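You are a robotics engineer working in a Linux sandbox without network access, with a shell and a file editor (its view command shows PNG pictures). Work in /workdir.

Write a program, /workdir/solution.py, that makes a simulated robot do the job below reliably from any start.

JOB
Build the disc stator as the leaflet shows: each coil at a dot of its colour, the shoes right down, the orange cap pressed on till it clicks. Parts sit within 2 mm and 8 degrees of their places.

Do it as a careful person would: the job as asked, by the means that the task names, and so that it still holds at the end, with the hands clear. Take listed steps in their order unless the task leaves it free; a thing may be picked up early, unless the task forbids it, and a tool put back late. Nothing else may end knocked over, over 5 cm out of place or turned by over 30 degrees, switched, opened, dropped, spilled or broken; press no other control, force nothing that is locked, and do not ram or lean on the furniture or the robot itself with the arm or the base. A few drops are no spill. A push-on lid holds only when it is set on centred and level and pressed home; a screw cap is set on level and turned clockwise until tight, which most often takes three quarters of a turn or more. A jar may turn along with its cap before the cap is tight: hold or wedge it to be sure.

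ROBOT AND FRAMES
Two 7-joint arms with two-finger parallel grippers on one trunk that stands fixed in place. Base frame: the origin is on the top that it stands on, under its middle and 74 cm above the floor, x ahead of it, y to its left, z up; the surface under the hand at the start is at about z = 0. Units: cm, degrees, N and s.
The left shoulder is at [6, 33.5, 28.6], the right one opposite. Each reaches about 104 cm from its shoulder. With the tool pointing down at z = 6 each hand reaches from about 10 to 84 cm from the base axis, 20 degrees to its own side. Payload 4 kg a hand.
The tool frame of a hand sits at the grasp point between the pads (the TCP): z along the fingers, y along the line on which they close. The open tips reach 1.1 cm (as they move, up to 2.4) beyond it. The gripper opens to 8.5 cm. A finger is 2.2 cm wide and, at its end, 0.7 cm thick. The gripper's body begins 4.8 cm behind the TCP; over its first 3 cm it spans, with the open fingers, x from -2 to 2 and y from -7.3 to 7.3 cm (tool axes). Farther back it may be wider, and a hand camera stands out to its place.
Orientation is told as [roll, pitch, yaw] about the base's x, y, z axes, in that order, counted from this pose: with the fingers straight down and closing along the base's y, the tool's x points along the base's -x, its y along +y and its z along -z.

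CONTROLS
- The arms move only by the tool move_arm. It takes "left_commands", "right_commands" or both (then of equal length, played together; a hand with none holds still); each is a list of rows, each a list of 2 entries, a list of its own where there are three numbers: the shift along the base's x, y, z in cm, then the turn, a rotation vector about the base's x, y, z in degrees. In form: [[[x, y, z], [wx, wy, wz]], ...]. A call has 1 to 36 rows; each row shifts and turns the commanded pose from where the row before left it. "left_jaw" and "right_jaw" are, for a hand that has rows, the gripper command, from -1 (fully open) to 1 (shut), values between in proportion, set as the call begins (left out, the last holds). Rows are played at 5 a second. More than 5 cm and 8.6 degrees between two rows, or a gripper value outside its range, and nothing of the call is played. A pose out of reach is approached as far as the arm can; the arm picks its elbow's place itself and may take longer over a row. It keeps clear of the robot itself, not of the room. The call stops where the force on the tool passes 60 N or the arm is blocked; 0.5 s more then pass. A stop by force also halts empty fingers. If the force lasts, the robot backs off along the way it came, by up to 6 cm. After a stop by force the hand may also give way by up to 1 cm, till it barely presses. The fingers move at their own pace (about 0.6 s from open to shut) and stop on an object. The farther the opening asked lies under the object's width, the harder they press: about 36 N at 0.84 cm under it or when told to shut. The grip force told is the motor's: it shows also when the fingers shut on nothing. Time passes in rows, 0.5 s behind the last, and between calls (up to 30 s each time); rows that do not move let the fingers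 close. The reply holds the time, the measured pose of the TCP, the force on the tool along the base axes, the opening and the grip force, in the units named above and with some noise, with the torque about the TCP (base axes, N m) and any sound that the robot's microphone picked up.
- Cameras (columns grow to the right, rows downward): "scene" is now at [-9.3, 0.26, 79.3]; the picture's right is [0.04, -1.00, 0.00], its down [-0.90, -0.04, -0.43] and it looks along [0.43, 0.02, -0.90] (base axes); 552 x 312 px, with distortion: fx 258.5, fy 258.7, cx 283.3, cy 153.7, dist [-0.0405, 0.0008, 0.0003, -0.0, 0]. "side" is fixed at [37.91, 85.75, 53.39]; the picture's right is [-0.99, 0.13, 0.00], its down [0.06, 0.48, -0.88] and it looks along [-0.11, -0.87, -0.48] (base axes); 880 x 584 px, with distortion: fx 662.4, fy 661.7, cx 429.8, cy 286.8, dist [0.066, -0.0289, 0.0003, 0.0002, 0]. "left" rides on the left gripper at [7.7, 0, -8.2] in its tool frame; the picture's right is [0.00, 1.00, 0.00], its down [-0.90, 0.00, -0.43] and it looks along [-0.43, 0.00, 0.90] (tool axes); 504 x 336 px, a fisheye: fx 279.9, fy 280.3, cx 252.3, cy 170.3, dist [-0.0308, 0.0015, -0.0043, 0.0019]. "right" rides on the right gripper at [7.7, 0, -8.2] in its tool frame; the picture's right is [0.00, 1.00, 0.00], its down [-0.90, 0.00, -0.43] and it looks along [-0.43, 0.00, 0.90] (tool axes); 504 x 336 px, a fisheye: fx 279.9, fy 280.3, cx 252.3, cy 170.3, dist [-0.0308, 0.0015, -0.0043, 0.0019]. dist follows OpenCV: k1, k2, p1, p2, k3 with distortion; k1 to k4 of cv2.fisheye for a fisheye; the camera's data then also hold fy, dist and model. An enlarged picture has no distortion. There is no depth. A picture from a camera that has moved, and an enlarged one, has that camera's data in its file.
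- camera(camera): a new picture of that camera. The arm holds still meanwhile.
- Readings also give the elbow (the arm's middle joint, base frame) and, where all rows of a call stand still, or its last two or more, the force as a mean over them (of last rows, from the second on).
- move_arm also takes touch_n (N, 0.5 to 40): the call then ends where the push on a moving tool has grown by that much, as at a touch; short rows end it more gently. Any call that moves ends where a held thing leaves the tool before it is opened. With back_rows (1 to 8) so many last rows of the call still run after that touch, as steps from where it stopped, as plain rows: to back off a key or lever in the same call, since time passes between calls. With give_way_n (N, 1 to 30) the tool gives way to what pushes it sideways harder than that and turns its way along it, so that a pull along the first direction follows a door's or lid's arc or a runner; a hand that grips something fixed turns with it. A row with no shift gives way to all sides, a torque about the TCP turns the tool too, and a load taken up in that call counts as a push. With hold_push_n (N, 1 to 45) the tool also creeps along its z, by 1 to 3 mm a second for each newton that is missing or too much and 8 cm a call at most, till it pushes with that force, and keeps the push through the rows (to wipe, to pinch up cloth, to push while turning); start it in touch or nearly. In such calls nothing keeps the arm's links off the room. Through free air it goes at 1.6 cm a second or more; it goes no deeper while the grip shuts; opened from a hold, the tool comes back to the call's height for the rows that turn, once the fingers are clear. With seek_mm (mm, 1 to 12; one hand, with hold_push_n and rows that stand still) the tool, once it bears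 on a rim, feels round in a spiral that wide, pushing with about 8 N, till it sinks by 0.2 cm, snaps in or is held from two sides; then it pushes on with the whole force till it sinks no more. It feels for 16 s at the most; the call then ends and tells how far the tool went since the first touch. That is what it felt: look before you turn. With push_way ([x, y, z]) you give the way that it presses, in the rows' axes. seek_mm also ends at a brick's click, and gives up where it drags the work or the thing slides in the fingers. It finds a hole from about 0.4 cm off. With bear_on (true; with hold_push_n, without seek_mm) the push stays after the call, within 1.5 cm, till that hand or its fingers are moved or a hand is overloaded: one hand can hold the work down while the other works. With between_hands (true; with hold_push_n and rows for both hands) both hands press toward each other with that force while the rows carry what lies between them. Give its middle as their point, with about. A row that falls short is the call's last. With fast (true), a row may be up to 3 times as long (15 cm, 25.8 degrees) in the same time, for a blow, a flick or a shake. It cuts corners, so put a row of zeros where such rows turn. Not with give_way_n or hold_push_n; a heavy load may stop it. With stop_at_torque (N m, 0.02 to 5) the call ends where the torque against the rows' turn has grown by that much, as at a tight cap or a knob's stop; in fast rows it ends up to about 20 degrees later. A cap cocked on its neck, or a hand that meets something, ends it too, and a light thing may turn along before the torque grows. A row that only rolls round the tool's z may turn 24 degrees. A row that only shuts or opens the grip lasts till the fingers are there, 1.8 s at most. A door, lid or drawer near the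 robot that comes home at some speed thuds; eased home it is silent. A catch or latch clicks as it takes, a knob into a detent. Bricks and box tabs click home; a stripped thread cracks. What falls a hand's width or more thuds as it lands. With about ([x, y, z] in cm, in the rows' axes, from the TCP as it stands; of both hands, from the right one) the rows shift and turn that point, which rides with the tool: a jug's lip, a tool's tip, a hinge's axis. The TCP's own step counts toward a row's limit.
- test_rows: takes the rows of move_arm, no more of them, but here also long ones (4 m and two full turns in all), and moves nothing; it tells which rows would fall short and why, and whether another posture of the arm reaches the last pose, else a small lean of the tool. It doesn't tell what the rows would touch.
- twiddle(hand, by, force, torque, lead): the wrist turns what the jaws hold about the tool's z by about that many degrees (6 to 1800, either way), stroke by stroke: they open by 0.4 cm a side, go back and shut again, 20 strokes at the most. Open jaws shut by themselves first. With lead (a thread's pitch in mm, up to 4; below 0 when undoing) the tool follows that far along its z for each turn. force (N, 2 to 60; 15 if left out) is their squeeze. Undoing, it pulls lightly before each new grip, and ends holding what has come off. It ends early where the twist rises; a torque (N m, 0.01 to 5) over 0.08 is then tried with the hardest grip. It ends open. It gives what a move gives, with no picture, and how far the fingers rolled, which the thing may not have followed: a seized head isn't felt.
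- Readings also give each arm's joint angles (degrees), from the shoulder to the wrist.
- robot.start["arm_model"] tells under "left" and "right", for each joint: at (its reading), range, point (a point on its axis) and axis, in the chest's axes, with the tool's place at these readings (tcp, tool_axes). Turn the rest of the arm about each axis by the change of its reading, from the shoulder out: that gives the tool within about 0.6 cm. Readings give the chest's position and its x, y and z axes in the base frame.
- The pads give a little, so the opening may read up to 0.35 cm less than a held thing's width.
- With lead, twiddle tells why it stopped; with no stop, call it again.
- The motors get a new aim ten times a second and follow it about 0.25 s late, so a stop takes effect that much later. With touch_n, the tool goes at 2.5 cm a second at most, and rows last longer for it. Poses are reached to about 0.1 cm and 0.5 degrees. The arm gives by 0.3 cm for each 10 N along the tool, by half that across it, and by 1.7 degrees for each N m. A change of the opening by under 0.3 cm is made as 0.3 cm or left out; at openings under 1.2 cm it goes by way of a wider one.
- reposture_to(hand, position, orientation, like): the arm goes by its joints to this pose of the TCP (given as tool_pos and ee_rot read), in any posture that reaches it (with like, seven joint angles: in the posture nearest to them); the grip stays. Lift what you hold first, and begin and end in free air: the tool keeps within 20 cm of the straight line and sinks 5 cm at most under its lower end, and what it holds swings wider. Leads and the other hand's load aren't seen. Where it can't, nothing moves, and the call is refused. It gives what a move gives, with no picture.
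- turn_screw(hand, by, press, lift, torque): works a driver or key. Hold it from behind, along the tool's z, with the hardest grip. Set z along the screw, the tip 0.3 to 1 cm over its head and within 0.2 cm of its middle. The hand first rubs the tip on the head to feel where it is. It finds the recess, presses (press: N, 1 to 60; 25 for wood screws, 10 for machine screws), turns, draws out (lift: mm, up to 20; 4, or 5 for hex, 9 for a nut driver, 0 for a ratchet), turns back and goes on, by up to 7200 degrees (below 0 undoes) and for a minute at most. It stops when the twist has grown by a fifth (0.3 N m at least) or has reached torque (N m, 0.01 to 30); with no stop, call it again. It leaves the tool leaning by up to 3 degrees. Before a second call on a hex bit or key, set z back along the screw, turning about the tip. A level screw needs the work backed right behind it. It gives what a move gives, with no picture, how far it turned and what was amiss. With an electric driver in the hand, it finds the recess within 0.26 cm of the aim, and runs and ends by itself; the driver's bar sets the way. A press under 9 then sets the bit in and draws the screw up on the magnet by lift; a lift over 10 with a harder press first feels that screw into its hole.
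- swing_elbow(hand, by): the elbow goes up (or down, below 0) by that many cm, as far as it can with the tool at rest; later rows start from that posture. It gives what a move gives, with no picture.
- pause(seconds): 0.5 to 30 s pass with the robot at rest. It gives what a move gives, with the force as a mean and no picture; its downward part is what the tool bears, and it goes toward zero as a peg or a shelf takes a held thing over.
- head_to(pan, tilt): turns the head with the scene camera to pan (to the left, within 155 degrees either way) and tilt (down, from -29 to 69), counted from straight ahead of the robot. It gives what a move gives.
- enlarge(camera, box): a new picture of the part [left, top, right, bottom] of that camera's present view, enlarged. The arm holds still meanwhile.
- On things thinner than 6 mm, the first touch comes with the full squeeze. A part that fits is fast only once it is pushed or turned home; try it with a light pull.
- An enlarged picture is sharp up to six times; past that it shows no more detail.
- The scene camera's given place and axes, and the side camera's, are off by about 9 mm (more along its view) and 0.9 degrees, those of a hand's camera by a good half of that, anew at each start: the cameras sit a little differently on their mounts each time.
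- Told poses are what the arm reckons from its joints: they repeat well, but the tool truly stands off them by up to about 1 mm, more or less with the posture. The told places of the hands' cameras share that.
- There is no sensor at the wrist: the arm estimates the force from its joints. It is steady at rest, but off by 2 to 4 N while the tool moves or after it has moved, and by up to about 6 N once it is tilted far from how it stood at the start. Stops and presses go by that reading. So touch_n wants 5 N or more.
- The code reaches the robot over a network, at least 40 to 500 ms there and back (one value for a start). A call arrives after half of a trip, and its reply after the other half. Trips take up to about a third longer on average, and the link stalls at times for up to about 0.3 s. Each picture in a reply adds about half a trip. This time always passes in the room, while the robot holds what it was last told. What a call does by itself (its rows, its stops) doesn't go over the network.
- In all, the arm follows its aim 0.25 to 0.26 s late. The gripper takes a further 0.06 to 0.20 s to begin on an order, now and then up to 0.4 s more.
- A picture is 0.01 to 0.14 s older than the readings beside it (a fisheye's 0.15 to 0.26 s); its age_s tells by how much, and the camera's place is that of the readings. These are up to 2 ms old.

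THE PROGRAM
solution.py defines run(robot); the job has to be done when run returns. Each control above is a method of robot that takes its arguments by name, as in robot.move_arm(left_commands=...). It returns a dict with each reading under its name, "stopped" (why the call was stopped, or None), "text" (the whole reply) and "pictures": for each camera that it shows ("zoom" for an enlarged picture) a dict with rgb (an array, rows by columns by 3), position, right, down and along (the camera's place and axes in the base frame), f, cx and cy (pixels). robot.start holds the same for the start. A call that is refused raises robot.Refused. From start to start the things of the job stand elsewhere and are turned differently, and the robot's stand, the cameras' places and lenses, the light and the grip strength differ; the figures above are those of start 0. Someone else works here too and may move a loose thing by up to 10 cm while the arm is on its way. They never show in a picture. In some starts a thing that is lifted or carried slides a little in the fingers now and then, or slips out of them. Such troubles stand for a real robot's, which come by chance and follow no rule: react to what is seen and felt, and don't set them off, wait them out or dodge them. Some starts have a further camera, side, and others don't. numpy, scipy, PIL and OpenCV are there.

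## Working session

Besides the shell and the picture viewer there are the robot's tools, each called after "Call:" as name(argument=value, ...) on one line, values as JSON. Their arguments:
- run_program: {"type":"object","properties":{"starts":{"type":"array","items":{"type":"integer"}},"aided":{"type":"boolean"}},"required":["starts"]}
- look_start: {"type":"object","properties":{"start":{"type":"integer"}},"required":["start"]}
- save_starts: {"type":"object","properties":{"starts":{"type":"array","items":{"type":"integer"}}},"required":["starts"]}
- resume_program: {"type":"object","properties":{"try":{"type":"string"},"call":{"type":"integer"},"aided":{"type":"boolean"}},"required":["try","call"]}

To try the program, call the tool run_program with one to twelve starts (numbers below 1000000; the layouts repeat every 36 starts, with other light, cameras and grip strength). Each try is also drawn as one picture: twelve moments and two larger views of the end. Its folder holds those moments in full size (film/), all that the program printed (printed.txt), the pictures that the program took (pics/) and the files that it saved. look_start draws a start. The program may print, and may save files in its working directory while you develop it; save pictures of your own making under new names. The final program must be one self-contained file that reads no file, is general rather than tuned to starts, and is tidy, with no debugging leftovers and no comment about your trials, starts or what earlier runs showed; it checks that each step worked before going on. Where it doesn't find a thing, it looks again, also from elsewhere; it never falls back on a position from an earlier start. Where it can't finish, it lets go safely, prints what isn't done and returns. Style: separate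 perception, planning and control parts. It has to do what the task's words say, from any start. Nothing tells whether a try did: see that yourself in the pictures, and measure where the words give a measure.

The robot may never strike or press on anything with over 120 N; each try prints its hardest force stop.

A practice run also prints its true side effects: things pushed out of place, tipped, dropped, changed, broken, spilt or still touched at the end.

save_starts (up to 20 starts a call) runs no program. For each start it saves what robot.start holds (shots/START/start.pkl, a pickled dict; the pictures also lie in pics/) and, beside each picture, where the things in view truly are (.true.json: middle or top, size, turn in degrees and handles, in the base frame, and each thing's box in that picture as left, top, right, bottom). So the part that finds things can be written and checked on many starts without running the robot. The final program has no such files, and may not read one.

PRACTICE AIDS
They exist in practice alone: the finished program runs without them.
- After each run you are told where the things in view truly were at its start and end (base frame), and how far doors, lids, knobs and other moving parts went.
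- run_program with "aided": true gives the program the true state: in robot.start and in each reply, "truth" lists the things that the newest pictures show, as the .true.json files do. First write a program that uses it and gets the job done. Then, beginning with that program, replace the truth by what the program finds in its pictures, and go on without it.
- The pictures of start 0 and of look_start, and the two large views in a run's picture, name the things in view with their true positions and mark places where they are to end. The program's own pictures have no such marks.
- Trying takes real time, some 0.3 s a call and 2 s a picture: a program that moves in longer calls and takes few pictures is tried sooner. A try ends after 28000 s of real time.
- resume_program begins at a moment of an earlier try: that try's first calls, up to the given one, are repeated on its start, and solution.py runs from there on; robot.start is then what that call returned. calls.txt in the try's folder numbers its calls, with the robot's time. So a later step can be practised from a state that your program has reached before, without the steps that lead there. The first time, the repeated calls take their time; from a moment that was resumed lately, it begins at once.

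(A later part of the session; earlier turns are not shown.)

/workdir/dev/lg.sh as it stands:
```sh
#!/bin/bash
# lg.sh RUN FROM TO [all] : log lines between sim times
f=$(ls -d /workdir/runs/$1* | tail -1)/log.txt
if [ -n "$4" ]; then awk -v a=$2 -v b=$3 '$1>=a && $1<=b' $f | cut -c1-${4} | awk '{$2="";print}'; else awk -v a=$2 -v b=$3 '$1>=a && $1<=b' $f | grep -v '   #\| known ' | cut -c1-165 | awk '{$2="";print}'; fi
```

View /tmp/m.png

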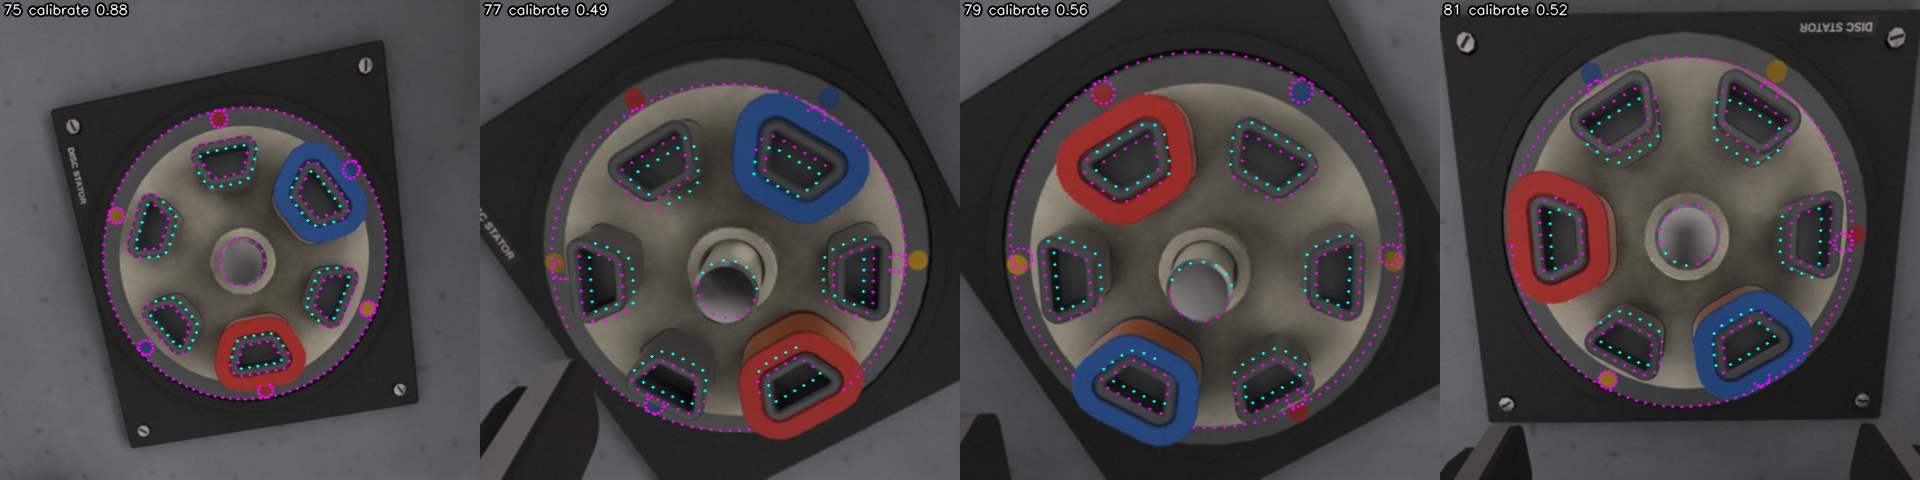

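```bash
cd /workdir && dev/lg.sh 014_start2 690 1045 | grep -v 'measure_yoke' | cut -c1-150
```

```text
695.7  refit 299 pole shoe [24.37, 12.35, 5.95] yaw -88.2 tilt 0.4 s 0.77 slid [0.29, 0.02, -0.09] [-0.1, -0.0, 0.0]
697.3  refit 302 pole shoe [24.14, 12.29, 4.98] yaw -88.7 tilt 0.3 s 0.83 slid [0.04, 0.02, 0.0] [0.0, -0.4, 0.5]
700.9  PRINT GAP pole shoe 0.67 entry 1.1
709.0  PRINT GAP after seek -0.43
711.9  PRINT GAP seated 0.13 [-0.13 0.03 -0.35] [0.4 0.3 0.1]
711.9  PRINT Trying again: the pole shoe is not down in its seat.
711.9  HANDLE pole shoe [24.09, 12.39, 3.31] yaw -88.2 tilt 0.0 s 1.00 after call 289
714.2  PRINT GAP seated 0.21 [0.06 0.05 2.27] [-0.2 0.1 0.8]
714.2  PRINT Trying again: the pole shoe is not down in its seat.
714.2  HANDLE pole shoe [24.04, 12.35, 3.38] yaw -89.7 tilt 0.0 s 1.00 after call 291
714.2  plan ('right', 'seat', [24.0, 12.4, 3.4], 'lean 0', 'w 2.64 cost 25')
720.7  inspected 317 pole shoe [24.22, 12.83, 2.8] yaw -87.8 tilt 0.0 s 0.89 [(0.89, 1), (0.62, 46), (0.61, 49), (0.5, 177)]
720.7  plan None
720.7  PRINT Trying again: no way was found to take the pole shoe.
720.7  HANDLE pole shoe [24.22, 12.83, 2.8] yaw -87.8 tilt 0.0 s 0.89 after call 293
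720.7  plan None
727.6  inspected 319 pole shoe [24.21, 12.72, 2.8] yaw -83.1 tilt 0.0 s 0.86 [(0.86, 0), (0.66, 45), (0.59, 177), (0.55, 42)]
727.6  plan ('right', 'SHIFT', [24.2, 2.0, 0.0], 'lean 28', 'w 3.32 cost 46')
737.4  confirmed pole shoe [24.21, 12.85, 2.8] yaw -88.3 tilt 0.0 s 0.61
748.3  PRINT Trying again: the pole shoe slipped out of the fingers.
752.1  scan_stator ['pole shoe [19.35, 38.99, 0.4] yaw -1.2 tilt 0.0 s 0.81', 'pole shoe [19.37, 44.61, 0.4] yaw -0.0 tilt 0.0 s 0.80', 'pole shoe [24
776.5  scan [24.0, 13.0, 6.0] ['pole shoe [19.35, 38.99, 0.4] yaw -1.2 tilt 0.0 s 0.81', 'pole shoe [19.37, 44.61, 0.4] yaw -0.0 tilt 0.0 s 0.80', 'po
776.5  HANDLE pole shoe [24.12, 12.89, 2.8] yaw -83.0 tilt 0.0 s 0.88 after call 305
776.5  plan None
784.2  inspected 355 pole shoe [24.09, 12.9, 2.8] yaw -88.6 tilt 0.0 s 0.91 [(0.91, 0), (0.54, 179), (0.6, 1), (0.56, 47)]
784.2  plan None
784.2  PRINT Trying again: no way was found to take the pole shoe.
784.2  HANDLE pole shoe [24.09, 12.9, 2.8] yaw -88.6 tilt 0.0 s 0.91 after call 307
784.2  plan None
791.0  inspected 357 pole shoe [24.09, 12.89, 2.8] yaw -88.7 tilt 0.0 s 0.91 [(0.91, 0), (0.55, 177), (0.59, 179), (0.59, 47)]
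791.0  plan None
791.0  PRINT Trying again: no way was found to take the pole shoe.
791.0  HANDLE pole shoe [24.09, 12.89, 2.8] yaw -88.7 tilt 0.0 s 0.91 after call 309
791.0  plan None
797.4  inspected 359 pole shoe [24.08, 12.91, 2.8] yaw -88.4 tilt 0.0 s 0.90 [(0.9, 0), (0.61, 178), (0.61, 49), (0.56, 47)]
797.4  plan None
797.4  PRINT Trying again: no way was found to take the pole shoe.
797.4  HANDLE pole shoe [24.08, 12.91, 2.8] yaw -88.4 tilt 0.0 s 0.90 after call 311
797.4  plan None
804.3  inspected 361 pole shoe [24.07, 12.91, 2.8] yaw -88.6 tilt 0.0 s 0.90 [(0.9, 0), (0.62, 44), (0.57, 49), (0.6, 46)]
804.3  plan None
804.3  PRINT Trying again: no way was found to take the pole shoe.
804.3  HANDLE pole shoe [24.07, 12.91, 2.8] yaw -88.6 tilt 0.0 s 0.90 after call 313
804.3  plan None
811.3  inspected 363 pole shoe [24.09, 12.9, 2.8] yaw -88.6 tilt 0.0 s 0.91 [(0.91, 0), (0.62, 178), (0.53, 177), (0.5, 178)]
811.3  plan None
811.3  PRINT Trying again: no way was found to take the pole shoe.
811.3  HANDLE pole shoe [19.35, 38.99, 0.4] yaw -1.2 tilt 0.0 s 0.81 after call 315
811.3  plan ('right', 'SHIFT', [39.2, 17.0, 0.0], 'lean 14', 'w 3.54 cost 40')
819.0  inspected 365 pole shoe [19.66, 39.02, 0.4] yaw 0.2 tilt 0.0 s 0.88 [(0.88, 0), (0.51, 178), (0.44, 52), (0.44, 54)]
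819.0  plan ('right', 'SHIFT', [39.2, 17.0, 0.0], 'lean 14', 'w 3.54 cost 39')
827.5  confirmed pole shoe [19.48, 39.04, 0.4] yaw -0.4 tilt 0.0 s 0.65
836.4  PRINT Trying again: the fingers did not shut on the pole shoe.
836.4  HANDLE pole shoe [19.64, 44.6, 0.4] yaw 0.2 tilt 0.0 s 0.80 after call 323
836.4  plan ('right', 'SHIFT', [39.2, 17.0, 0.0], 'lean 21', 'w 3.32 cost 47')
842.3  inspected 378 pole shoe [19.55, 44.45, 0.4] yaw 0.3 tilt 0.0 s 0.88 [(0.88, 0), (0.61, 179), (0.47, 53), (0.43, 51)]
842.3  plan ('right', 'SHIFT', [39.2, 17.0, 0.0], 'lean 21', 'w 3.32 cost 46')
846.9  confirmed pole shoe [19.58, 44.39, 0.4] yaw -0.0 tilt 0.0 s 0.80
853.5  PRINT Trying again: the pole shoe slipped out of the fingers.
856.2  scan [20.0, 44.0, 4.0] ['pole shoe [19.48, 39.04, 0.4] yaw -0.4 tilt 0.0 s 0.65', 'pole shoe [24.09, 12.9, 2.8] yaw -88.6 tilt 0.0 s 0.91', 'po
856.2  HANDLE pole shoe [20.01, 44.23, 0.75] yaw 44.6 tilt 47.5 s 0.73 after call 333
856.2  plan ('left', 'SHIFT', [39.2, 17.0, 0.0], 'lean 35', 'w 3.80 cost 46')
874.5  inspected 400 pole shoe [19.9, 44.3, 1.98] yaw 43.6 tilt 50.2 s 0.74 [(0.74, 50), (0.58, 0), (0.43, 176), (0.46, 50)]
874.5  plan ('left', 'SHIFT', [39.2, 17.0, 0.0], 'lean 35', 'w 3.80 cost 34')
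881.2  PRINT Trying again: the pole shoe does not lie as it seemed to.
881.2  HANDLE pole shoe [10.55, 53.2, 0.0] yaw -136.2 tilt 0.0 s 0.67 after call 339
881.2  plan ('left', 'SHIFT', [39.2, 17.0, 0.0], 'lean 35', 'w 2.64 cost 33')
901.0  inspected 420 pole shoe [10.75, 53.03, 0.0] yaw -133.7 tilt 0.0 s 0.80 [(0.8, 0), (0.35, 49), (0.34, 51), (0.31, 50)]
901.0  plan ('left', 'SHIFT', [39.2, 17.0, 0.0], 'lean 35', 'w 2.64 cost 34')
906.1  confirmed pole shoe [10.65, 53.29, 0.0] yaw -137.2 tilt 0.0 s 0.49
919.3  refit 436 pole shoe [39.12, 16.93, 2.54] yaw 159.5 tilt 4.5 s 0.55 slid [-0.03, 0.05, -0.06] [-0.0, -4.4, 0.8]
926.2  HANDLE pole shoe [39.18, 17.02, 0.0] yaw 160.0 tilt 0.0 s 1.00 after call 351
926.2  plan ('right', 'seat', [24.0, 20.8, 3.4], 'lean 0', 'w 2.64 cost 2')
936.8  inspected 438 pole shoe [38.96, 16.81, 0.0] yaw 160.1 tilt 0.0 s 0.81 [(0.81, 0), (0.47, 178), (0.41, 51), (0.37, 52)]
936.8  plan ('right', 'seat', [24.0, 20.8, 3.4], 'lean 0', 'w 2.64 cost 2')
940.6  confirmed pole shoe [38.9, 16.6, 0.0] yaw 158.3 tilt 0.0 s 0.72
950.2  refit 447 pole shoe [24.22, 20.67, 6.02] yaw 90.9 tilt 0.4 s 0.67 slid [0.23, 0.04, -0.07] [0.1, 0.0, -0.8]
951.8  refit 450 pole shoe [24.0, 20.78, 5.0] yaw 91.1 tilt 0.9 s 0.79 slid [0.02, 0.01, -0.02] [0.1, 0.5, -0.6]
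955.9  PRINT GAP pole shoe 0.65 entry 1.1
963.6  PRINT GAP after seek -0.49
966.6  PRINT GAP seated 0.03 [ 0.02 -0.02 0.05] [ 0.3 0. -0.7]
966.6  PRINT Trying again: the pole shoe is not down in its seat.
966.6  HANDLE pole shoe [24.0, 20.75, 3.38] yaw 90.3 tilt 0.0 s 1.00 after call 368
969.9  PRINT GAP seated 0.04 [ 0.05 -0.04 1.55] [-0.1 0. 0.2]
969.9  PRINT Trying again: the pole shoe is not down in its seat.
969.9  HANDLE pole shoe [24.0, 20.75, 3.38] yaw 90.3 tilt 0.0 s 1.00 after call 370
969.9  plan ('right', 'seat', [24.0, 20.8, 3.4], 'lean 0', 'w 2.64 cost 25')
972.0  inspected 465 pole shoe [24.08, 21.31, 2.8] yaw 91.8 tilt 0.0 s 0.89 [(0.89, 0), (0.57, 53), (0.54, 49), (0.52, 49)]
972.0  plan ('right', 'SHIFT', [39.2, 17.0, 0.0], 'lean 21', 'w 3.80 cost 75')
980.5  confirmed pole shoe [24.15, 21.39, 2.8] yaw 90.2 tilt 0.0 s 0.70
989.8  refit 477 pole shoe [39.17, 17.0, 2.61] yaw 100.1 tilt 1.2 s 0.78 slid [0.01, 0.01, -0.14] [0.0, -1.4, -0.1]
996.1  HANDLE pole shoe [39.18, 17.02, 0.0] yaw 100.0 tilt 0.0 s 1.00 after call 382
996.1  plan ('right', 'seat', [24.0, 20.8, 3.4], 'lean 0', 'w 2.64 cost 0')
999.6  inspected 479 pole shoe [39.18, 17.03, 0.0] yaw 99.9 tilt 0.0 s 0.83 [(0.83, 0), (0.83, 0), (0.47, 179), (0.38, 51)]
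999.6  plan ('right', 'seat', [24.0, 20.8, 3.4], 'lean 0', 'w 2.64 cost 0')
1002.7  confirmed pole shoe [39.01, 17.0, 0.0] yaw 100.0 tilt 0.0 s 0.60
1012.3  refit 491 pole shoe [24.14, 20.7, 5.98] yaw 91.0 tilt 0.6 s 0.67 slid [0.15, 0.03, -0.07] [0.1, -0.3, -0.7]
1013.9  refit 494 pole shoe [24.08, 20.77, 5.02] yaw 90.6 tilt 0.9 s 0.80 slid [0.06, 0.02, -0.05] [0.1, 0.6, -0.1]
1017.6  PRINT GAP pole shoe 0.61 entry 1.1
1033.0  PRINT GAP after seek -0.48
1035.5  PRINT GAP seated 0.03 [ 0.02 -0.01 0.02] [ 0.4 0.2 -1.2]
1035.5  PRINT Trying again: the pole shoe is not down in its seat.
1035.5  HANDLE pole shoe [24.0, 20.75, 3.38] yaw 90.3 tilt 0.0 s 1.00 after call 398
1038.0  PRINT GAP seated 0.03 [-0.05 0.02 0.36] [-0.1 -0.1 0.5]
1038.0  PRINT Trying again: the pole shoe is not down in its seat.
1038.0  HANDLE pole shoe [24.0, 20.75, 3.38] yaw 90.3 tilt 0.0 s 1.00 after call 400
1038.0  plan ('right', 'seat', [24.0, 20.8, 3.4], 'lean 0', 'w 2.64 cost 25')
1040.1  inspected 509 pole shoe [24.1, 21.38, 2.8] yaw 92.4 tilt 0.0 s 0.89 [(0.89, 1), (0.53, 177), (0.53, 179), (0.56, 45)]
1040.1  plan None
1040.1  PRINT Trying again: no way was found to take the pole shoe.
1040.1  HANDLE pole shoe [24.1, 21.38, 2.8] yaw 92.4 tilt 0.0 s 0.89 after call 402
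1040.1  plan None
```

```bash
cd /workdir && dev/lg.sh 014_start2 827 854 190| grep '#'; echo; dev/lg.sh 014_start12 700 1160 | grep -v 'measure_yoke' | cut -c1-150 | awk '$1<800 || $1>960'
```

```text
827.5  #318 move_arm r 22 {'right_jaw': -0.16} [20.54, 38.33, 8.13] F [-0.0, -0.0, 0.0] o 5.0 q3 2 q7 -114
831.6  #320 move_arm r 10 {'touch_n': 7.0} [19.75, 38.98, 4.21] F [1.0, -0.0, -0.0] o 5.0 q3 2 q7 -114
832.9  #321 move_arm r 1 {'right_jaw': 0.52} [19.45, 38.74, 4.76] F [-5.0, -9.0, 8.0] o 1.92 q3 2 q7 -114
835.1  #322 move_arm r 1 {'right_jaw': -0.16} [19.43, 38.6, 4.84] F [-1.0, 0.0, -2.0] o 4.96 q3 2 q7 -114
836.4  #323 move_arm r 3 [20.49, 38.31, 8.09] F [-1.0, -1.0, -1.0] o 4.96 q3 2 q7 -114
842.3  #324 move_arm r 22 [22.6, 39.61, 9.94] F [-1.0, -1.0, -1.0] o 4.96 q3 -21 q7 43
846.9  #326 move_arm r 3 [20.45, 43.02, 8.16] F [2.0, 0.0, -2.0] o 4.96 q3 -24 q7 44
850.8  #328 move_arm r 10 {'touch_n': 7.0} [19.71, 44.18, 4.17] F [0.0, -1.0, 0.0] o 4.96 q3 -24 q7 44
852.2  #329 move_arm r 1 {'right_jaw': 0.57} [19.71, 44.27, 4.3] F [0.0, -1.0, 1.0] o 3.16 q3 -24 q7 44
853.5  #330 move_arm r 2 [19.69, 44.21, 6.75] F [-1.0, -0.0, -2.0] o 1.84 q3 -24 q7 44 || stopped in row 2 (right hand): the held thing left the tool; the commanded pose is now the

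744.1  HANDLE pole shoe [75.3, -0.98, 1.83] yaw -157.7 tilt 179.0 s 0.35 after call 313
744.1  plan ('right', 'SHIFT', [46.8, -4.2, 1.6], 'lean 35', 'w 3.32 cost 371')
786.1  PRINT Trying again: the pole shoe is not where it was.
796.3  scan [27.0, 49.0, 1.0] [] tray [27.01, 49.49, 0.0] yaw -0.0 tilt 0.0 s 0.78
961.5  PRINT GAP pole shoe 0.99 entry 1.1
964.6  PRINT GAP after seek -0.07
967.3  PRINT GAP seated 0.86 [-0.03 0.03 -0.04] [-0.9 0.2 0.3]
967.3  HANDLE connectio [44.8, 24.33, 0.0] yaw -0.0 tilt 0.0 s 0.85 after call 372
967.3  plan ('right', 'seat', [29.1, 22.0, 2.9], 'lean 0', 'w 2.82 cost 0')
972.1  inspected 556 connectio [44.57, 24.46, 0.0] yaw 0.0 tilt 0.0 s 0.85 [(0.85, 0)]
972.1  plan ('right', 'seat', [29.1, 22.0, 2.9], 'lean 0', 'w 2.82 cost 0')
974.9  confirmed connectio [44.61, 24.75, 0.0] yaw 0.0 tilt 0.0 s 0.84
984.1  refit 561 connectio [29.19, 22.03, 6.94] yaw 30.2 tilt 1.9 s 0.70 slid [0.02, -0.03, -0.07] [-0.2, 1.7, -0.0]
986.0  refit 564 connectio [29.0, 22.05, 5.7] yaw 30.2 tilt 1.4 s 0.72 slid [-0.2, 0.01, 0.22] [-0.0, 1.5, -0.0]
990.0  PRINT GAP connection ring 2.22 entry 2.5
997.9  PRINT GAP after seek 1.63
1000.5  refit 567 connectio [29.29, 22.03, 5.99] yaw 30.1 tilt 0.3 s 0.62 slid [-0.0, -0.02, -0.04] [-0.1, -0.5, 0.0]
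1004.8  PRINT GAP connection ring 1.88 entry 2.5
1022.3  PRINT GAP after seek 1.68
1024.9  refit 570 connectio [29.19, 21.84, 6.28] yaw 30.3 tilt 0.6 s 0.64 slid [0.08, 0.02, -0.43] [0.2, -0.5, -0.0]
1029.6  PRINT GAP connection ring 2.3 entry 2.5
1047.0  PRINT GAP after seek 2.13
1049.3  PRINT Trying again: the connection ring does not go in.
1052.5  refit 573 connectio [38.23, 6.99, 2.57] yaw 19.9 tilt 0.7 s 0.70 slid [-0.01, 0.02, -0.01] [-0.0, -0.4, 0.0]
1059.2  HANDLE connectio [38.21, 7.02, 0.0] yaw 20.0 tilt 0.0 s 1.00 after call 402
1059.2  plan ('right', 'seat', [29.2, 21.9, 2.9], 'lean 0', 'w 2.82 cost 0')
1066.6  inspected 575 connectio [38.48, 6.86, 0.0] yaw 0.0 tilt 0.0 s 0.93 [(0.93, 1)]
1066.6  plan ('right', 'seat', [29.2, 21.9, 2.9], 'lean 0', 'w 2.82 cost 0')
1074.8  confirmed connectio [38.46, 6.87, 0.0] yaw 0.0 tilt 0.0 s 0.86
1083.9  refit 580 connectio [29.09, 22.01, 6.94] yaw 30.2 tilt 0.9 s 0.73 slid [-0.08, -0.07, -0.04] [-0.1, -0.9, -0.0]
1085.8  refit 583 connectio [29.33, 21.87, 6.03] yaw 30.1 tilt 1.7 s 0.73 slid [0.04, 0.04, -0.1] [-0.2, 1.6, -0.0]
1090.5  PRINT GAP connection ring 0.66 entry 2.5
1093.1  PRINT GAP seated 0.84 [-0.03 0.03 0.11] [-1.3 0.5 0. ]
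1093.1  HANDLE lock cap [38.43, -8.24, 0.0] yaw -0.0 tilt 0.0 s 0.91 after call 417
1093.1  plan ('right', 'seat', [29.2, 21.9, 4.2], 'lean 0', 'w 2.88 cost 1')
1101.3  inspected 592 lock cap [38.6, -7.89, 1.56] yaw -180.0 tilt 177.4 s 0.71 [(0.71, 177), (0.8, 0)]
1101.3  plan ('right', 'SHIFT', [41.1, -7.2, 1.5], 'lean 35', 'w 2.91 cost 350')
1115.0  confirmed lock cap [38.52, -7.71, 0.0] yaw 0.0 tilt 0.0 s 0.91
1115.0  plan ('right', 'seat', [29.2, 21.9, 4.2], 'lean 0', 'w 2.88 cost 1')
1118.6  confirmed lock cap [38.59, -7.86, 0.0] yaw 0.0 tilt 0.0 s 0.89
1128.5  refit 602 lock cap [29.21, 21.96, 6.88] yaw 30.2 tilt 0.4 s 0.79 slid [-0.02, -0.07, -0.03] [-0.1, 0.3, -0.0]
1130.4  refit 605 lock cap [29.23, 21.87, 5.99] yaw 30.2 tilt 0.1 s 0.78 slid [-0.03, -0.02, -0.04] [-0.2, 0.1, 0.0]
1134.9  PRINT GAP lock cap 0.13 entry 1.2
1143.0  PRINT GAP touch 0.06
1144.8  PRINT GAP press 15 0 0.03
1146.6  PRINT GAP press 25 0 -0.04
1148.4  PRINT GAP press 35 1 -0.13
1151.0  PRINT GAP seated 0.85 [0.01 0.02 0.19] [ 0.2 0.9 -0. ]
1159.3  PRINT The stator is built.
1159.3  END calls 442 real 2092 cpu 324
```

```bash
cd /workdir && dev/lg.sh 014_start17 300 1000 | grep -v 'measure_yoke\|refit\|GAP' | cut -c1-150 | awk '$1<600 || $1>750'
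```

```text
302.3  scan [75.0, 7.0, 1.0] ['pole shoe [74.32, 21.59, 0.0] yaw 129.7 tilt 0.0 s 0.60', 'pole shoe [80.12, 4.4, 0.4] yaw -90.1 tilt 0.0 s 0.86', 'pol
302.3  HANDLE pole shoe [74.32, 21.59, 0.0] yaw 129.7 tilt 0.0 s 0.60 after call 156
302.3  plan ('left', 'seat', [49.1, 9.5, 2.8], 'lean 0', 'w 2.64 cost 1')
330.5  calibrated [0.11, 0.01, -0.38] [0.33, 0.62, -1.52] [46.95, 5.88, 0.0] yaw 61.58 miss 0.39
334.1  inspected 171 pole shoe [73.27, 21.94, 0.0] yaw 130.5 tilt 0.0 s 0.85 [(0.85, 0), (0.37, 53), (0.37, 49), (0.37, 51)]
334.1  plan ('left', 'seat', [49.1, 9.5, 2.8], 'lean 0', 'w 2.64 cost 1')
336.9  PRINT Trying again: the pole shoe does not lie as it seemed to.
336.9  HANDLE pole shoe [68.9, 4.33, 0.4] yaw -89.5 tilt 0.0 s 0.82 after call 169
336.9  plan ('left', 'seat', [49.1, 2.3, 2.8], 'lean 0', 'w 2.64 cost 2')
345.2  inspected 191 pole shoe [68.96, 4.55, 0.4] yaw -88.3 tilt 0.0 s 0.87 [(0.87, 0), (0.6, 178), (0.48, 43), (0.47, 50)]
345.2  plan ('left', 'seat', [49.1, 2.3, 2.8], 'lean 0', 'w 2.64 cost 2')
353.2  confirmed pole shoe [69.08, 4.56, 0.4] yaw -88.4 tilt 0.0 s 0.78
394.0  HANDLE pole shoe [68.79, 10.71, 0.4] yaw -88.4 tilt 0.0 s 0.82 after call 189
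394.0  plan ('left', 'seat', [51.1, 6.0, 2.8], 'lean 0', 'w 2.64 cost 2')
399.4  inspected 220 pole shoe [68.93, 10.58, 0.4] yaw -88.3 tilt 0.0 s 0.85 [(0.85, 0), (0.59, 179), (0.51, 44), (0.42, 52)]
399.4  plan ('left', 'seat', [51.1, 6.0, 2.8], 'lean 0', 'w 2.64 cost 2')
403.2  confirmed pole shoe [68.97, 10.53, 0.4] yaw -87.2 tilt 0.0 s 0.82
420.6  HANDLE pole shoe [73.27, 21.94, 0.0] yaw 130.5 tilt 0.0 s 0.85 after call 204
420.6  plan ('left', 'seat', [49.0, 9.6, 2.8], 'lean 0', 'w 2.64 cost 1')
423.2  PRINT Trying again: the pole shoe is not where it was.
428.4  scan [73.0, 22.0, 1.0] ['pole shoe [80.12, 4.4, 0.4] yaw -90.1 tilt 0.0 s 0.86', 'pole shoe [74.49, 10.72, 0.4] yaw -88.7 tilt 0.0 s 0.84', 'po
428.4  HANDLE pole shoe [80.12, 4.4, 0.4] yaw -90.1 tilt 0.0 s 0.86 after call 208
428.4  plan ('left', 'SHIFT', [47.1, -9.2, 0.0], 'lean 21', 'w 2.64 cost 34')
436.5  inspected 258 pole shoe [79.94, 4.52, 0.4] yaw -88.4 tilt 0.0 s 0.84 [(0.84, 0), (0.57, 178), (0.43, 43), (0.43, 53)]
436.5  plan ('left', 'SHIFT', [47.1, -9.2, 0.0], 'lean 21', 'w 2.64 cost 34')
441.1  confirmed pole shoe [79.94, 4.39, 0.4] yaw -88.4 tilt 0.0 s 0.69
456.7  HANDLE pole shoe [47.05, -9.18, 0.0] yaw -80.0 tilt 0.0 s 1.00 after call 220
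456.7  plan ('left', 'seat', [45.0, 2.2, 2.8], 'lean 0', 'w 2.64 cost 1')
458.1  inspected 273 pole shoe [47.25, -9.1, 1.81] yaw -81.6 tilt 179.8 s 0.58 [(0.58, 179), (0.61, 0), (0.38, 54), (0.38, 53)]
458.1  plan ('left', 'SHIFT', [41.8, -8.7, 1.5], 'lean 49', 'w 2.64 cost 337')
465.5  PRINT Trying again: the pole shoe does not lie as it seemed to.
465.5  HANDLE pole shoe [74.49, 10.72, 0.4] yaw -88.7 tilt 0.0 s 0.84 after call 224
465.5  plan ('left', 'SHIFT', [38.1, -9.2, 0.0], 'lean 7', 'w 2.64 cost 22')
490.4  inspected 289 pole shoe [74.49, 10.57, 0.4] yaw -88.4 tilt 0.0 s 0.85 [(0.85, 0), (0.52, 179), (0.46, 44), (0.43, 53)]
490.4  plan ('left', 'SHIFT', [38.1, -9.2, 0.0], 'lean 7', 'w 2.64 cost 22')
495.2  confirmed pole shoe [74.45, 10.45, 0.4] yaw -87.5 tilt 0.0 s 0.74
500.8  PRINT Trying again: the pole shoe slipped out of the fingers.
503.2  scan [74.0, 10.0, 4.0] ['pole shoe [74.66, 4.45, 0.4] yaw -88.6 tilt 0.0 s 0.79', 'pole shoe [47.25, -9.1, 1.81] yaw -81.6 tilt 179.8 s 0.58', 
503.2  HANDLE pole shoe [74.66, 4.45, 0.4] yaw -88.6 tilt 0.0 s 0.79 after call 234
503.2  plan ('left', 'SHIFT', [38.1, -9.2, 0.0], 'lean 14', 'w 2.64 cost 29')
509.9  inspected 312 pole shoe [74.48, 4.56, 0.4] yaw -88.3 tilt 0.0 s 0.85 [(0.85, 0), (0.58, 179), (0.43, 50), (0.41, 43)]
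509.9  plan ('left', 'SHIFT', [38.1, -9.2, 0.0], 'lean 7', 'w 2.64 cost 27')
514.7  confirmed pole shoe [74.43, 4.41, 0.4] yaw -87.3 tilt 0.0 s 0.45
523.9  PRINT Trying again: the pole shoe slipped out of the fingers.
526.5  scan [74.0, 4.0, 4.0] ['pole shoe [47.25, -9.1, 1.81] yaw -81.6 tilt 179.8 s 0.58', 'pole shoe [74.32, 10.75, 0.4] yaw -86.8 tilt 0.0 s 0.87', 
526.5  HANDLE pole shoe [74.32, 10.75, 0.4] yaw -86.8 tilt 0.0 s 0.87 after call 244
526.5  plan ('left', 'SHIFT', [38.1, -9.2, 0.0], 'lean 7', 'w 2.64 cost 22')
533.5  inspected 343 pole shoe [74.47, 10.61, 0.4] yaw -88.5 tilt 0.0 s 0.85 [(0.85, 0), (0.49, 177), (0.46, 44), (0.41, 52)]
533.5  plan ('left', 'SHIFT', [38.1, -9.2, 0.0], 'lean 7', 'w 2.64 cost 22')
538.2  confirmed pole shoe [74.44, 10.47, 0.4] yaw -87.8 tilt 0.0 s 0.61
543.6  PRINT Trying again: the pole shoe slipped out of the fingers.
546.1  scan [74.0, 10.0, 4.0] ['pole shoe [47.25, -9.1, 1.81] yaw -81.6 tilt 179.8 s 0.58', 'pole shoe [74.64, 4.54, 0.4] yaw -88.4 tilt 0.0 s 0.86', 
546.1  HANDLE pole shoe [74.64, 4.54, 0.4] yaw -88.4 tilt 0.0 s 0.86 after call 254
546.1  plan ('left', 'SHIFT', [38.1, -9.2, 0.0], 'lean 7', 'w 2.64 cost 28')
553.5  inspected 366 pole shoe [74.42, 4.62, 0.4] yaw -88.0 tilt 0.0 s 0.85 [(0.85, 0), (0.58, 179), (0.43, 45), (0.42, 54)]
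553.5  plan ('left', 'SHIFT', [38.1, -9.2, 0.0], 'lean 7', 'w 2.64 cost 26')
558.6  confirmed pole shoe [74.43, 4.5, 0.4] yaw -87.0 tilt 0.0 s 0.57
569.5  PRINT Trying again: the pole shoe slipped out of the fingers.
572.1  scan [74.0, 4.0, 4.0] ['pole shoe [47.25, -9.1, 1.81] yaw -81.6 tilt 179.8 s 0.58', 'pole shoe [74.25, 10.67, 0.4] yaw -94.5 tilt 0.0 s 0.86', 
572.1  HANDLE pole shoe [74.25, 10.67, 0.4] yaw -94.5 tilt 0.0 s 0.86 after call 265
572.1  plan ('left', 'SHIFT', [38.1, -9.2, 0.0], 'lean 7', 'w 3.71 cost 32')
580.9  inspected 397 pole shoe [74.41, 10.49, 0.4] yaw -91.9 tilt 0.0 s 0.79 [(0.79, 0), (0.55, 179), (0.42, 47), (0.41, 54)]
580.9  plan ('left', 'SHIFT', [38.1, -9.2, 0.0], 'lean 7', 'w 3.71 cost 33')
586.7  confirmed pole shoe [74.59, 10.44, 0.4] yaw -90.9 tilt 0.0 s 0.56
765.8  HANDLE pole shoe [47.25, -9.1, 1.81] yaw -81.6 tilt 179.8 s 0.58 after call 360
765.8  plan ('right', 'SHIFT', [40.9, -8.3, 1.6], 'lean 49', 'w 3.32 cost 351')
771.8  inspected 538 pole shoe [47.31, -9.24, 1.82] yaw -81.3 tilt 179.1 s 0.60 [(0.6, 179), (0.6, 0), (0.42, 52), (0.38, 53)]
771.8  plan ('right', 'SHIFT', [40.9, -8.3, 1.6], 'lean 49', 'w 3.32 cost 354')
777.0  PRINT Trying again: the pole shoe does not lie as it seemed to.
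777.0  HANDLE pole shoe [47.31, -9.24, 1.82] yaw -81.3 tilt 179.1 s 0.60 after call 364
777.0  plan ('right', 'SHIFT', [40.9, -8.3, 1.6], 'lean 49', 'w 3.32 cost 354')
799.4  inspected 558 pole shoe [47.3, -9.26, 1.81] yaw -81.4 tilt 179.7 s 0.57 [(0.57, 179), (0.59, 0), (0.39, 53), (0.38, 53)]
799.4  plan ('right', 'SHIFT', [40.9, -8.3, 1.6], 'lean 49', 'w 3.32 cost 352')
804.5  PRINT Trying again: the pole shoe does not lie as it seemed to.
804.5  HANDLE pole shoe [47.3, -9.26, 1.81] yaw -81.4 tilt 179.7 s 0.57 after call 368
804.5  plan ('right', 'SHIFT', [40.9, -8.3, 1.6], 'lean 49', 'w 3.32 cost 352')
826.0  inspected 578 pole shoe [47.26, -9.23, 1.82] yaw -81.3 tilt 179.4 s 0.59 [(0.59, 179), (0.53, 0), (0.37, 54), (0.37, 53)]
826.0  plan ('right', 'SHIFT', [40.9, -8.3, 1.6], 'lean 49', 'w 3.32 cost 352')
831.5  PRINT Trying again: the pole shoe does not lie as it seemed to.
831.5  HANDLE pole shoe [47.26, -9.23, 1.82] yaw -81.3 tilt 179.4 s 0.59 after call 372
831.5  plan ('right', 'SHIFT', [40.9, -8.3, 1.6], 'lean 49', 'w 3.32 cost 352')
852.3  inspected 598 pole shoe [47.27, -9.2, 1.82] yaw -81.3 tilt 179.4 s 0.60 [(0.6, 179), (0.58, 0), (0.4, 53), (0.37, 53)]
852.3  plan ('right', 'SHIFT', [40.9, -8.3, 1.6], 'lean 49', 'w 3.32 cost 352')
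857.8  PRINT Trying again: the pole shoe does not lie as it seemed to.
857.8  HANDLE pole shoe [47.27, -9.2, 1.82] yaw -81.3 tilt 179.4 s 0.60 after call 376
857.8  plan ('right', 'SHIFT', [40.9, -8.3, 1.6], 'lean 49', 'w 3.32 cost 352')
879.8  inspected 618 pole shoe [47.25, -9.15, 1.81] yaw -81.0 tilt 179.6 s 0.58 [(0.58, 179), (0.55, 0), (0.41, 53), (0.37, 53)]
879.8  plan ('right', 'SHIFT', [40.9, -8.3, 1.6], 'lean 49', 'w 3.32 cost 350')
885.1  PRINT Trying again: the pole shoe does not lie as it seemed to.
885.1  HANDLE pole shoe [47.25, -9.15, 1.81] yaw -81.0 tilt 179.6 s 0.58 after call 380
885.1  plan ('right', 'SHIFT', [40.9, -8.3, 1.6], 'lean 49', 'w 3.32 cost 350')
905.7  inspected 638 pole shoe [47.36, -9.24, 1.81] yaw -81.7 tilt 179.6 s 0.58 [(0.58, 179), (0.58, 0), (0.38, 53), (0.37, 53)]
905.7  plan ('right', 'SHIFT', [40.9, -8.3, 1.6], 'lean 49', 'w 3.32 cost 351')
911.1  PRINT Trying again: the pole shoe does not lie as it seemed to.
911.1  HANDLE pole shoe [47.36, -9.24, 1.81] yaw -81.7 tilt 179.6 s 0.58 after call 384
911.1  plan ('right', 'SHIFT', [40.9, -8.3, 1.6], 'lean 49', 'w 3.32 cost 351')
933.5  inspected 658 pole shoe [47.32, -9.17, 1.82] yaw -83.1 tilt 179.2 s 0.56 [(0.56, 179), (0.55, 0), (0.4, 52), (0.36, 53)]
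933.5  plan ('right', 'SHIFT', [40.9, -8.3, 1.6], 'lean 49', 'w 3.32 cost 353')
938.8  PRINT Trying again: the pole shoe does not lie as it seemed to.
938.8  HANDLE pole shoe [47.32, -9.17, 1.82] yaw -83.1 tilt 179.2 s 0.56 after call 388
938.8  plan ('right', 'SHIFT', [40.9, -8.3, 1.6], 'lean 49', 'w 3.32 cost 353')
960.1  inspected 678 pole shoe [47.3, -9.18, 1.83] yaw -82.3 tilt 178.9 s 0.60 [(0.6, 178), (0.57, 0), (0.43, 53), (0.38, 53)]
960.1  plan ('left', 'SHIFT', [41.8, -8.8, 1.5], 'lean 49', 'w 2.64 cost 336')
977.5  inspected 680 pole shoe [47.31, -9.19, 1.84] yaw -79.9 tilt 178.9 s 0.59 [(0.59, 178), (0.63, 0), (0.41, 53), (0.37, 53)]
977.5  plan ('left', 'SHIFT', [41.8, -8.8, 1.5], 'lean 49', 'w 2.64 cost 336')
982.5  PRINT Trying again: the pole shoe does not lie as it seemed to.
982.5  HANDLE pole shoe [47.31, -9.19, 1.84] yaw -79.9 tilt 178.9 s 0.59 after call 396
982.5  plan ('left', 'SHIFT', [41.8, -8.8, 1.5], 'lean 49', 'w 2.64 cost 336')
```

```bash
cd /workdir && ls -la . src dev && wc -l src/* && cat build.sh
```

```text
.:
total 164
drwxr-xr-x  9 agent agent   4096 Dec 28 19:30 .
drwxr-xr-x 22 root  root    4096 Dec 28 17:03 ..
-rw-r--r--  1 agent agent     35 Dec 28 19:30 .gitignore
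drwxr-xr-x  5 agent agent   4096 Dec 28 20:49 bak
-rwxr-xr-x  1 agent agent    311 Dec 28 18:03 build.sh
drwxr-xr-x  2 agent agent   4096 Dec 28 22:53 dev
-rw-r--r--  1 agent agent   1004 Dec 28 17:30 lib_dev.py
drwxr-xr-x  2 agent agent   4096 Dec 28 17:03 pics
drwxr-xr-x 20 agent agent   4096 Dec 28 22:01 runs
drwxr-xr-x 38 agent agent   4096 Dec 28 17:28 shots
-rw-r--r--  1 agent agent 111149 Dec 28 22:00 solution.py
drwxr-xr-x  2 agent agent   4096 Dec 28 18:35 src
drwxr-xr-x  3 agent agent   4096 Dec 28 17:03 start0

dev:
total 224
drwxr-xr-x 2 agent agent   4096 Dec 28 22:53 .
drwxr-xr-x 9 agent agent   4096 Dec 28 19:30 ..
-rw-r--r-- 1 agent agent   7521 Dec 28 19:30 _state.py
-rw-r--r-- 1 agent agent   2877 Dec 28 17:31 base.py
-rw-r--r-- 1 agent agent   1278 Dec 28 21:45 bias.py
-rw-r--r-- 1 agent agent   1379 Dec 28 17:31 e1.py
-rw-r--r-- 1 agent agent   1551 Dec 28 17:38 e2.py
-rw-r--r-- 1 agent agent   1576 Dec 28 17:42 e3.py
-rw-r--r-- 1 agent agent   1912 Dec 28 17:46 e4.py
-rw-r--r-- 1 agent agent   1868 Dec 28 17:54 e5.py
-rw-r--r-- 1 agent agent    418 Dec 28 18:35 ed.py
-rw-r--r-- 1 agent agent   4445 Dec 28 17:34 fit.py
-rw-r--r-- 1 agent agent    881 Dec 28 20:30 fixtures.py
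-rw-r--r-- 1 agent agent   1171 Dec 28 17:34 g1.py
-rw-r--r-- 1 agent agent   2066 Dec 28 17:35 g2.py
-rw-r--r-- 1 agent agent   2663 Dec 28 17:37 g3.py
-rw-r--r-- 1 agent agent    786 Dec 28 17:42 g4.py
-rw-r--r-- 1 agent agent   7925 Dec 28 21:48 hook.py
-rw-r--r-- 1 agent agent   1149 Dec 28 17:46 k1.py
-rw-r--r-- 1 agent agent   2781 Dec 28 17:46 kin.py
-rwxr-xr-x 1 agent agent    325 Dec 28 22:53 lg.sh
-rw-r--r-- 1 agent agent   2187 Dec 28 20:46 p1.py
-rw-r--r-- 1 agent agent   1583 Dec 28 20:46 regress.py
-rwxr-xr-x 1 agent agent    341 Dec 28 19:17 resume.sh
-rw-r--r-- 1 agent agent   1607 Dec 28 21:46 shoegeo.py
-rw-r--r-- 1 agent agent   1338 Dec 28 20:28 shoes.py
-rw-r--r-- 1 agent agent 103222 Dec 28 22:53 sol.py
-rw-r--r-- 1 agent agent   3863 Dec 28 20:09 t.py

src:
total 124
drwxr-xr-x 2 agent agent  4096 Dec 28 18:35 .
drwxr-xr-x 9 agent agent  4096 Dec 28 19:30 ..
-rw-r--r-- 1 agent agent  3212 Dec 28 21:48 s0_geometry.py
-rw-r--r-- 1 agent agent 14422 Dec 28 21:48 s1_shapes.py
-rw-r--r-- 1 agent agent 14463 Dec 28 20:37 s2_vision.py
-rw-r--r-- 1 agent agent  8170 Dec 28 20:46 s3_finding.py
-rw-r--r-- 1 agent agent 19132 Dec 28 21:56 s4_planning.py
-rw-r--r-- 1 agent agent 11728 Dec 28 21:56 s5_control.py
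-rw-r--r-- 1 agent agent  4701 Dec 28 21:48 s6_bench.py
-rw-r--r-- 1 agent agent 14691 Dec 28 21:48 s7_scout.py
-rw-r--r-- 1 agent agent 12703 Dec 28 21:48 s8_job.py
   102 src/s0_geometry.py
   294 src/s1_shapes.py
   287 src/s2_vision.py
   156 src/s3_finding.py
   358 src/s4_planning.py
   257 src/s5_control.py
    95 src/s6_bench.py
   261 src/s7_scout.py
   268 src/s8_job.py
  2078 total
#!/bin/bash
# build.sh        -> final solution.py ; build.sh dev [file...] -> with dev hooks appended
cd /workdir
cat src/s*.py > /tmp/sol.py
cp /tmp/sol.py dev/sol.py
if [ "$1" = dev ]; then shift; for f in "$@"; do printf '\n\n' >> /tmp/sol.py; cat dev/$f >> /tmp/sol.py; done; fi
cp /tmp/sol.py solution.py
```

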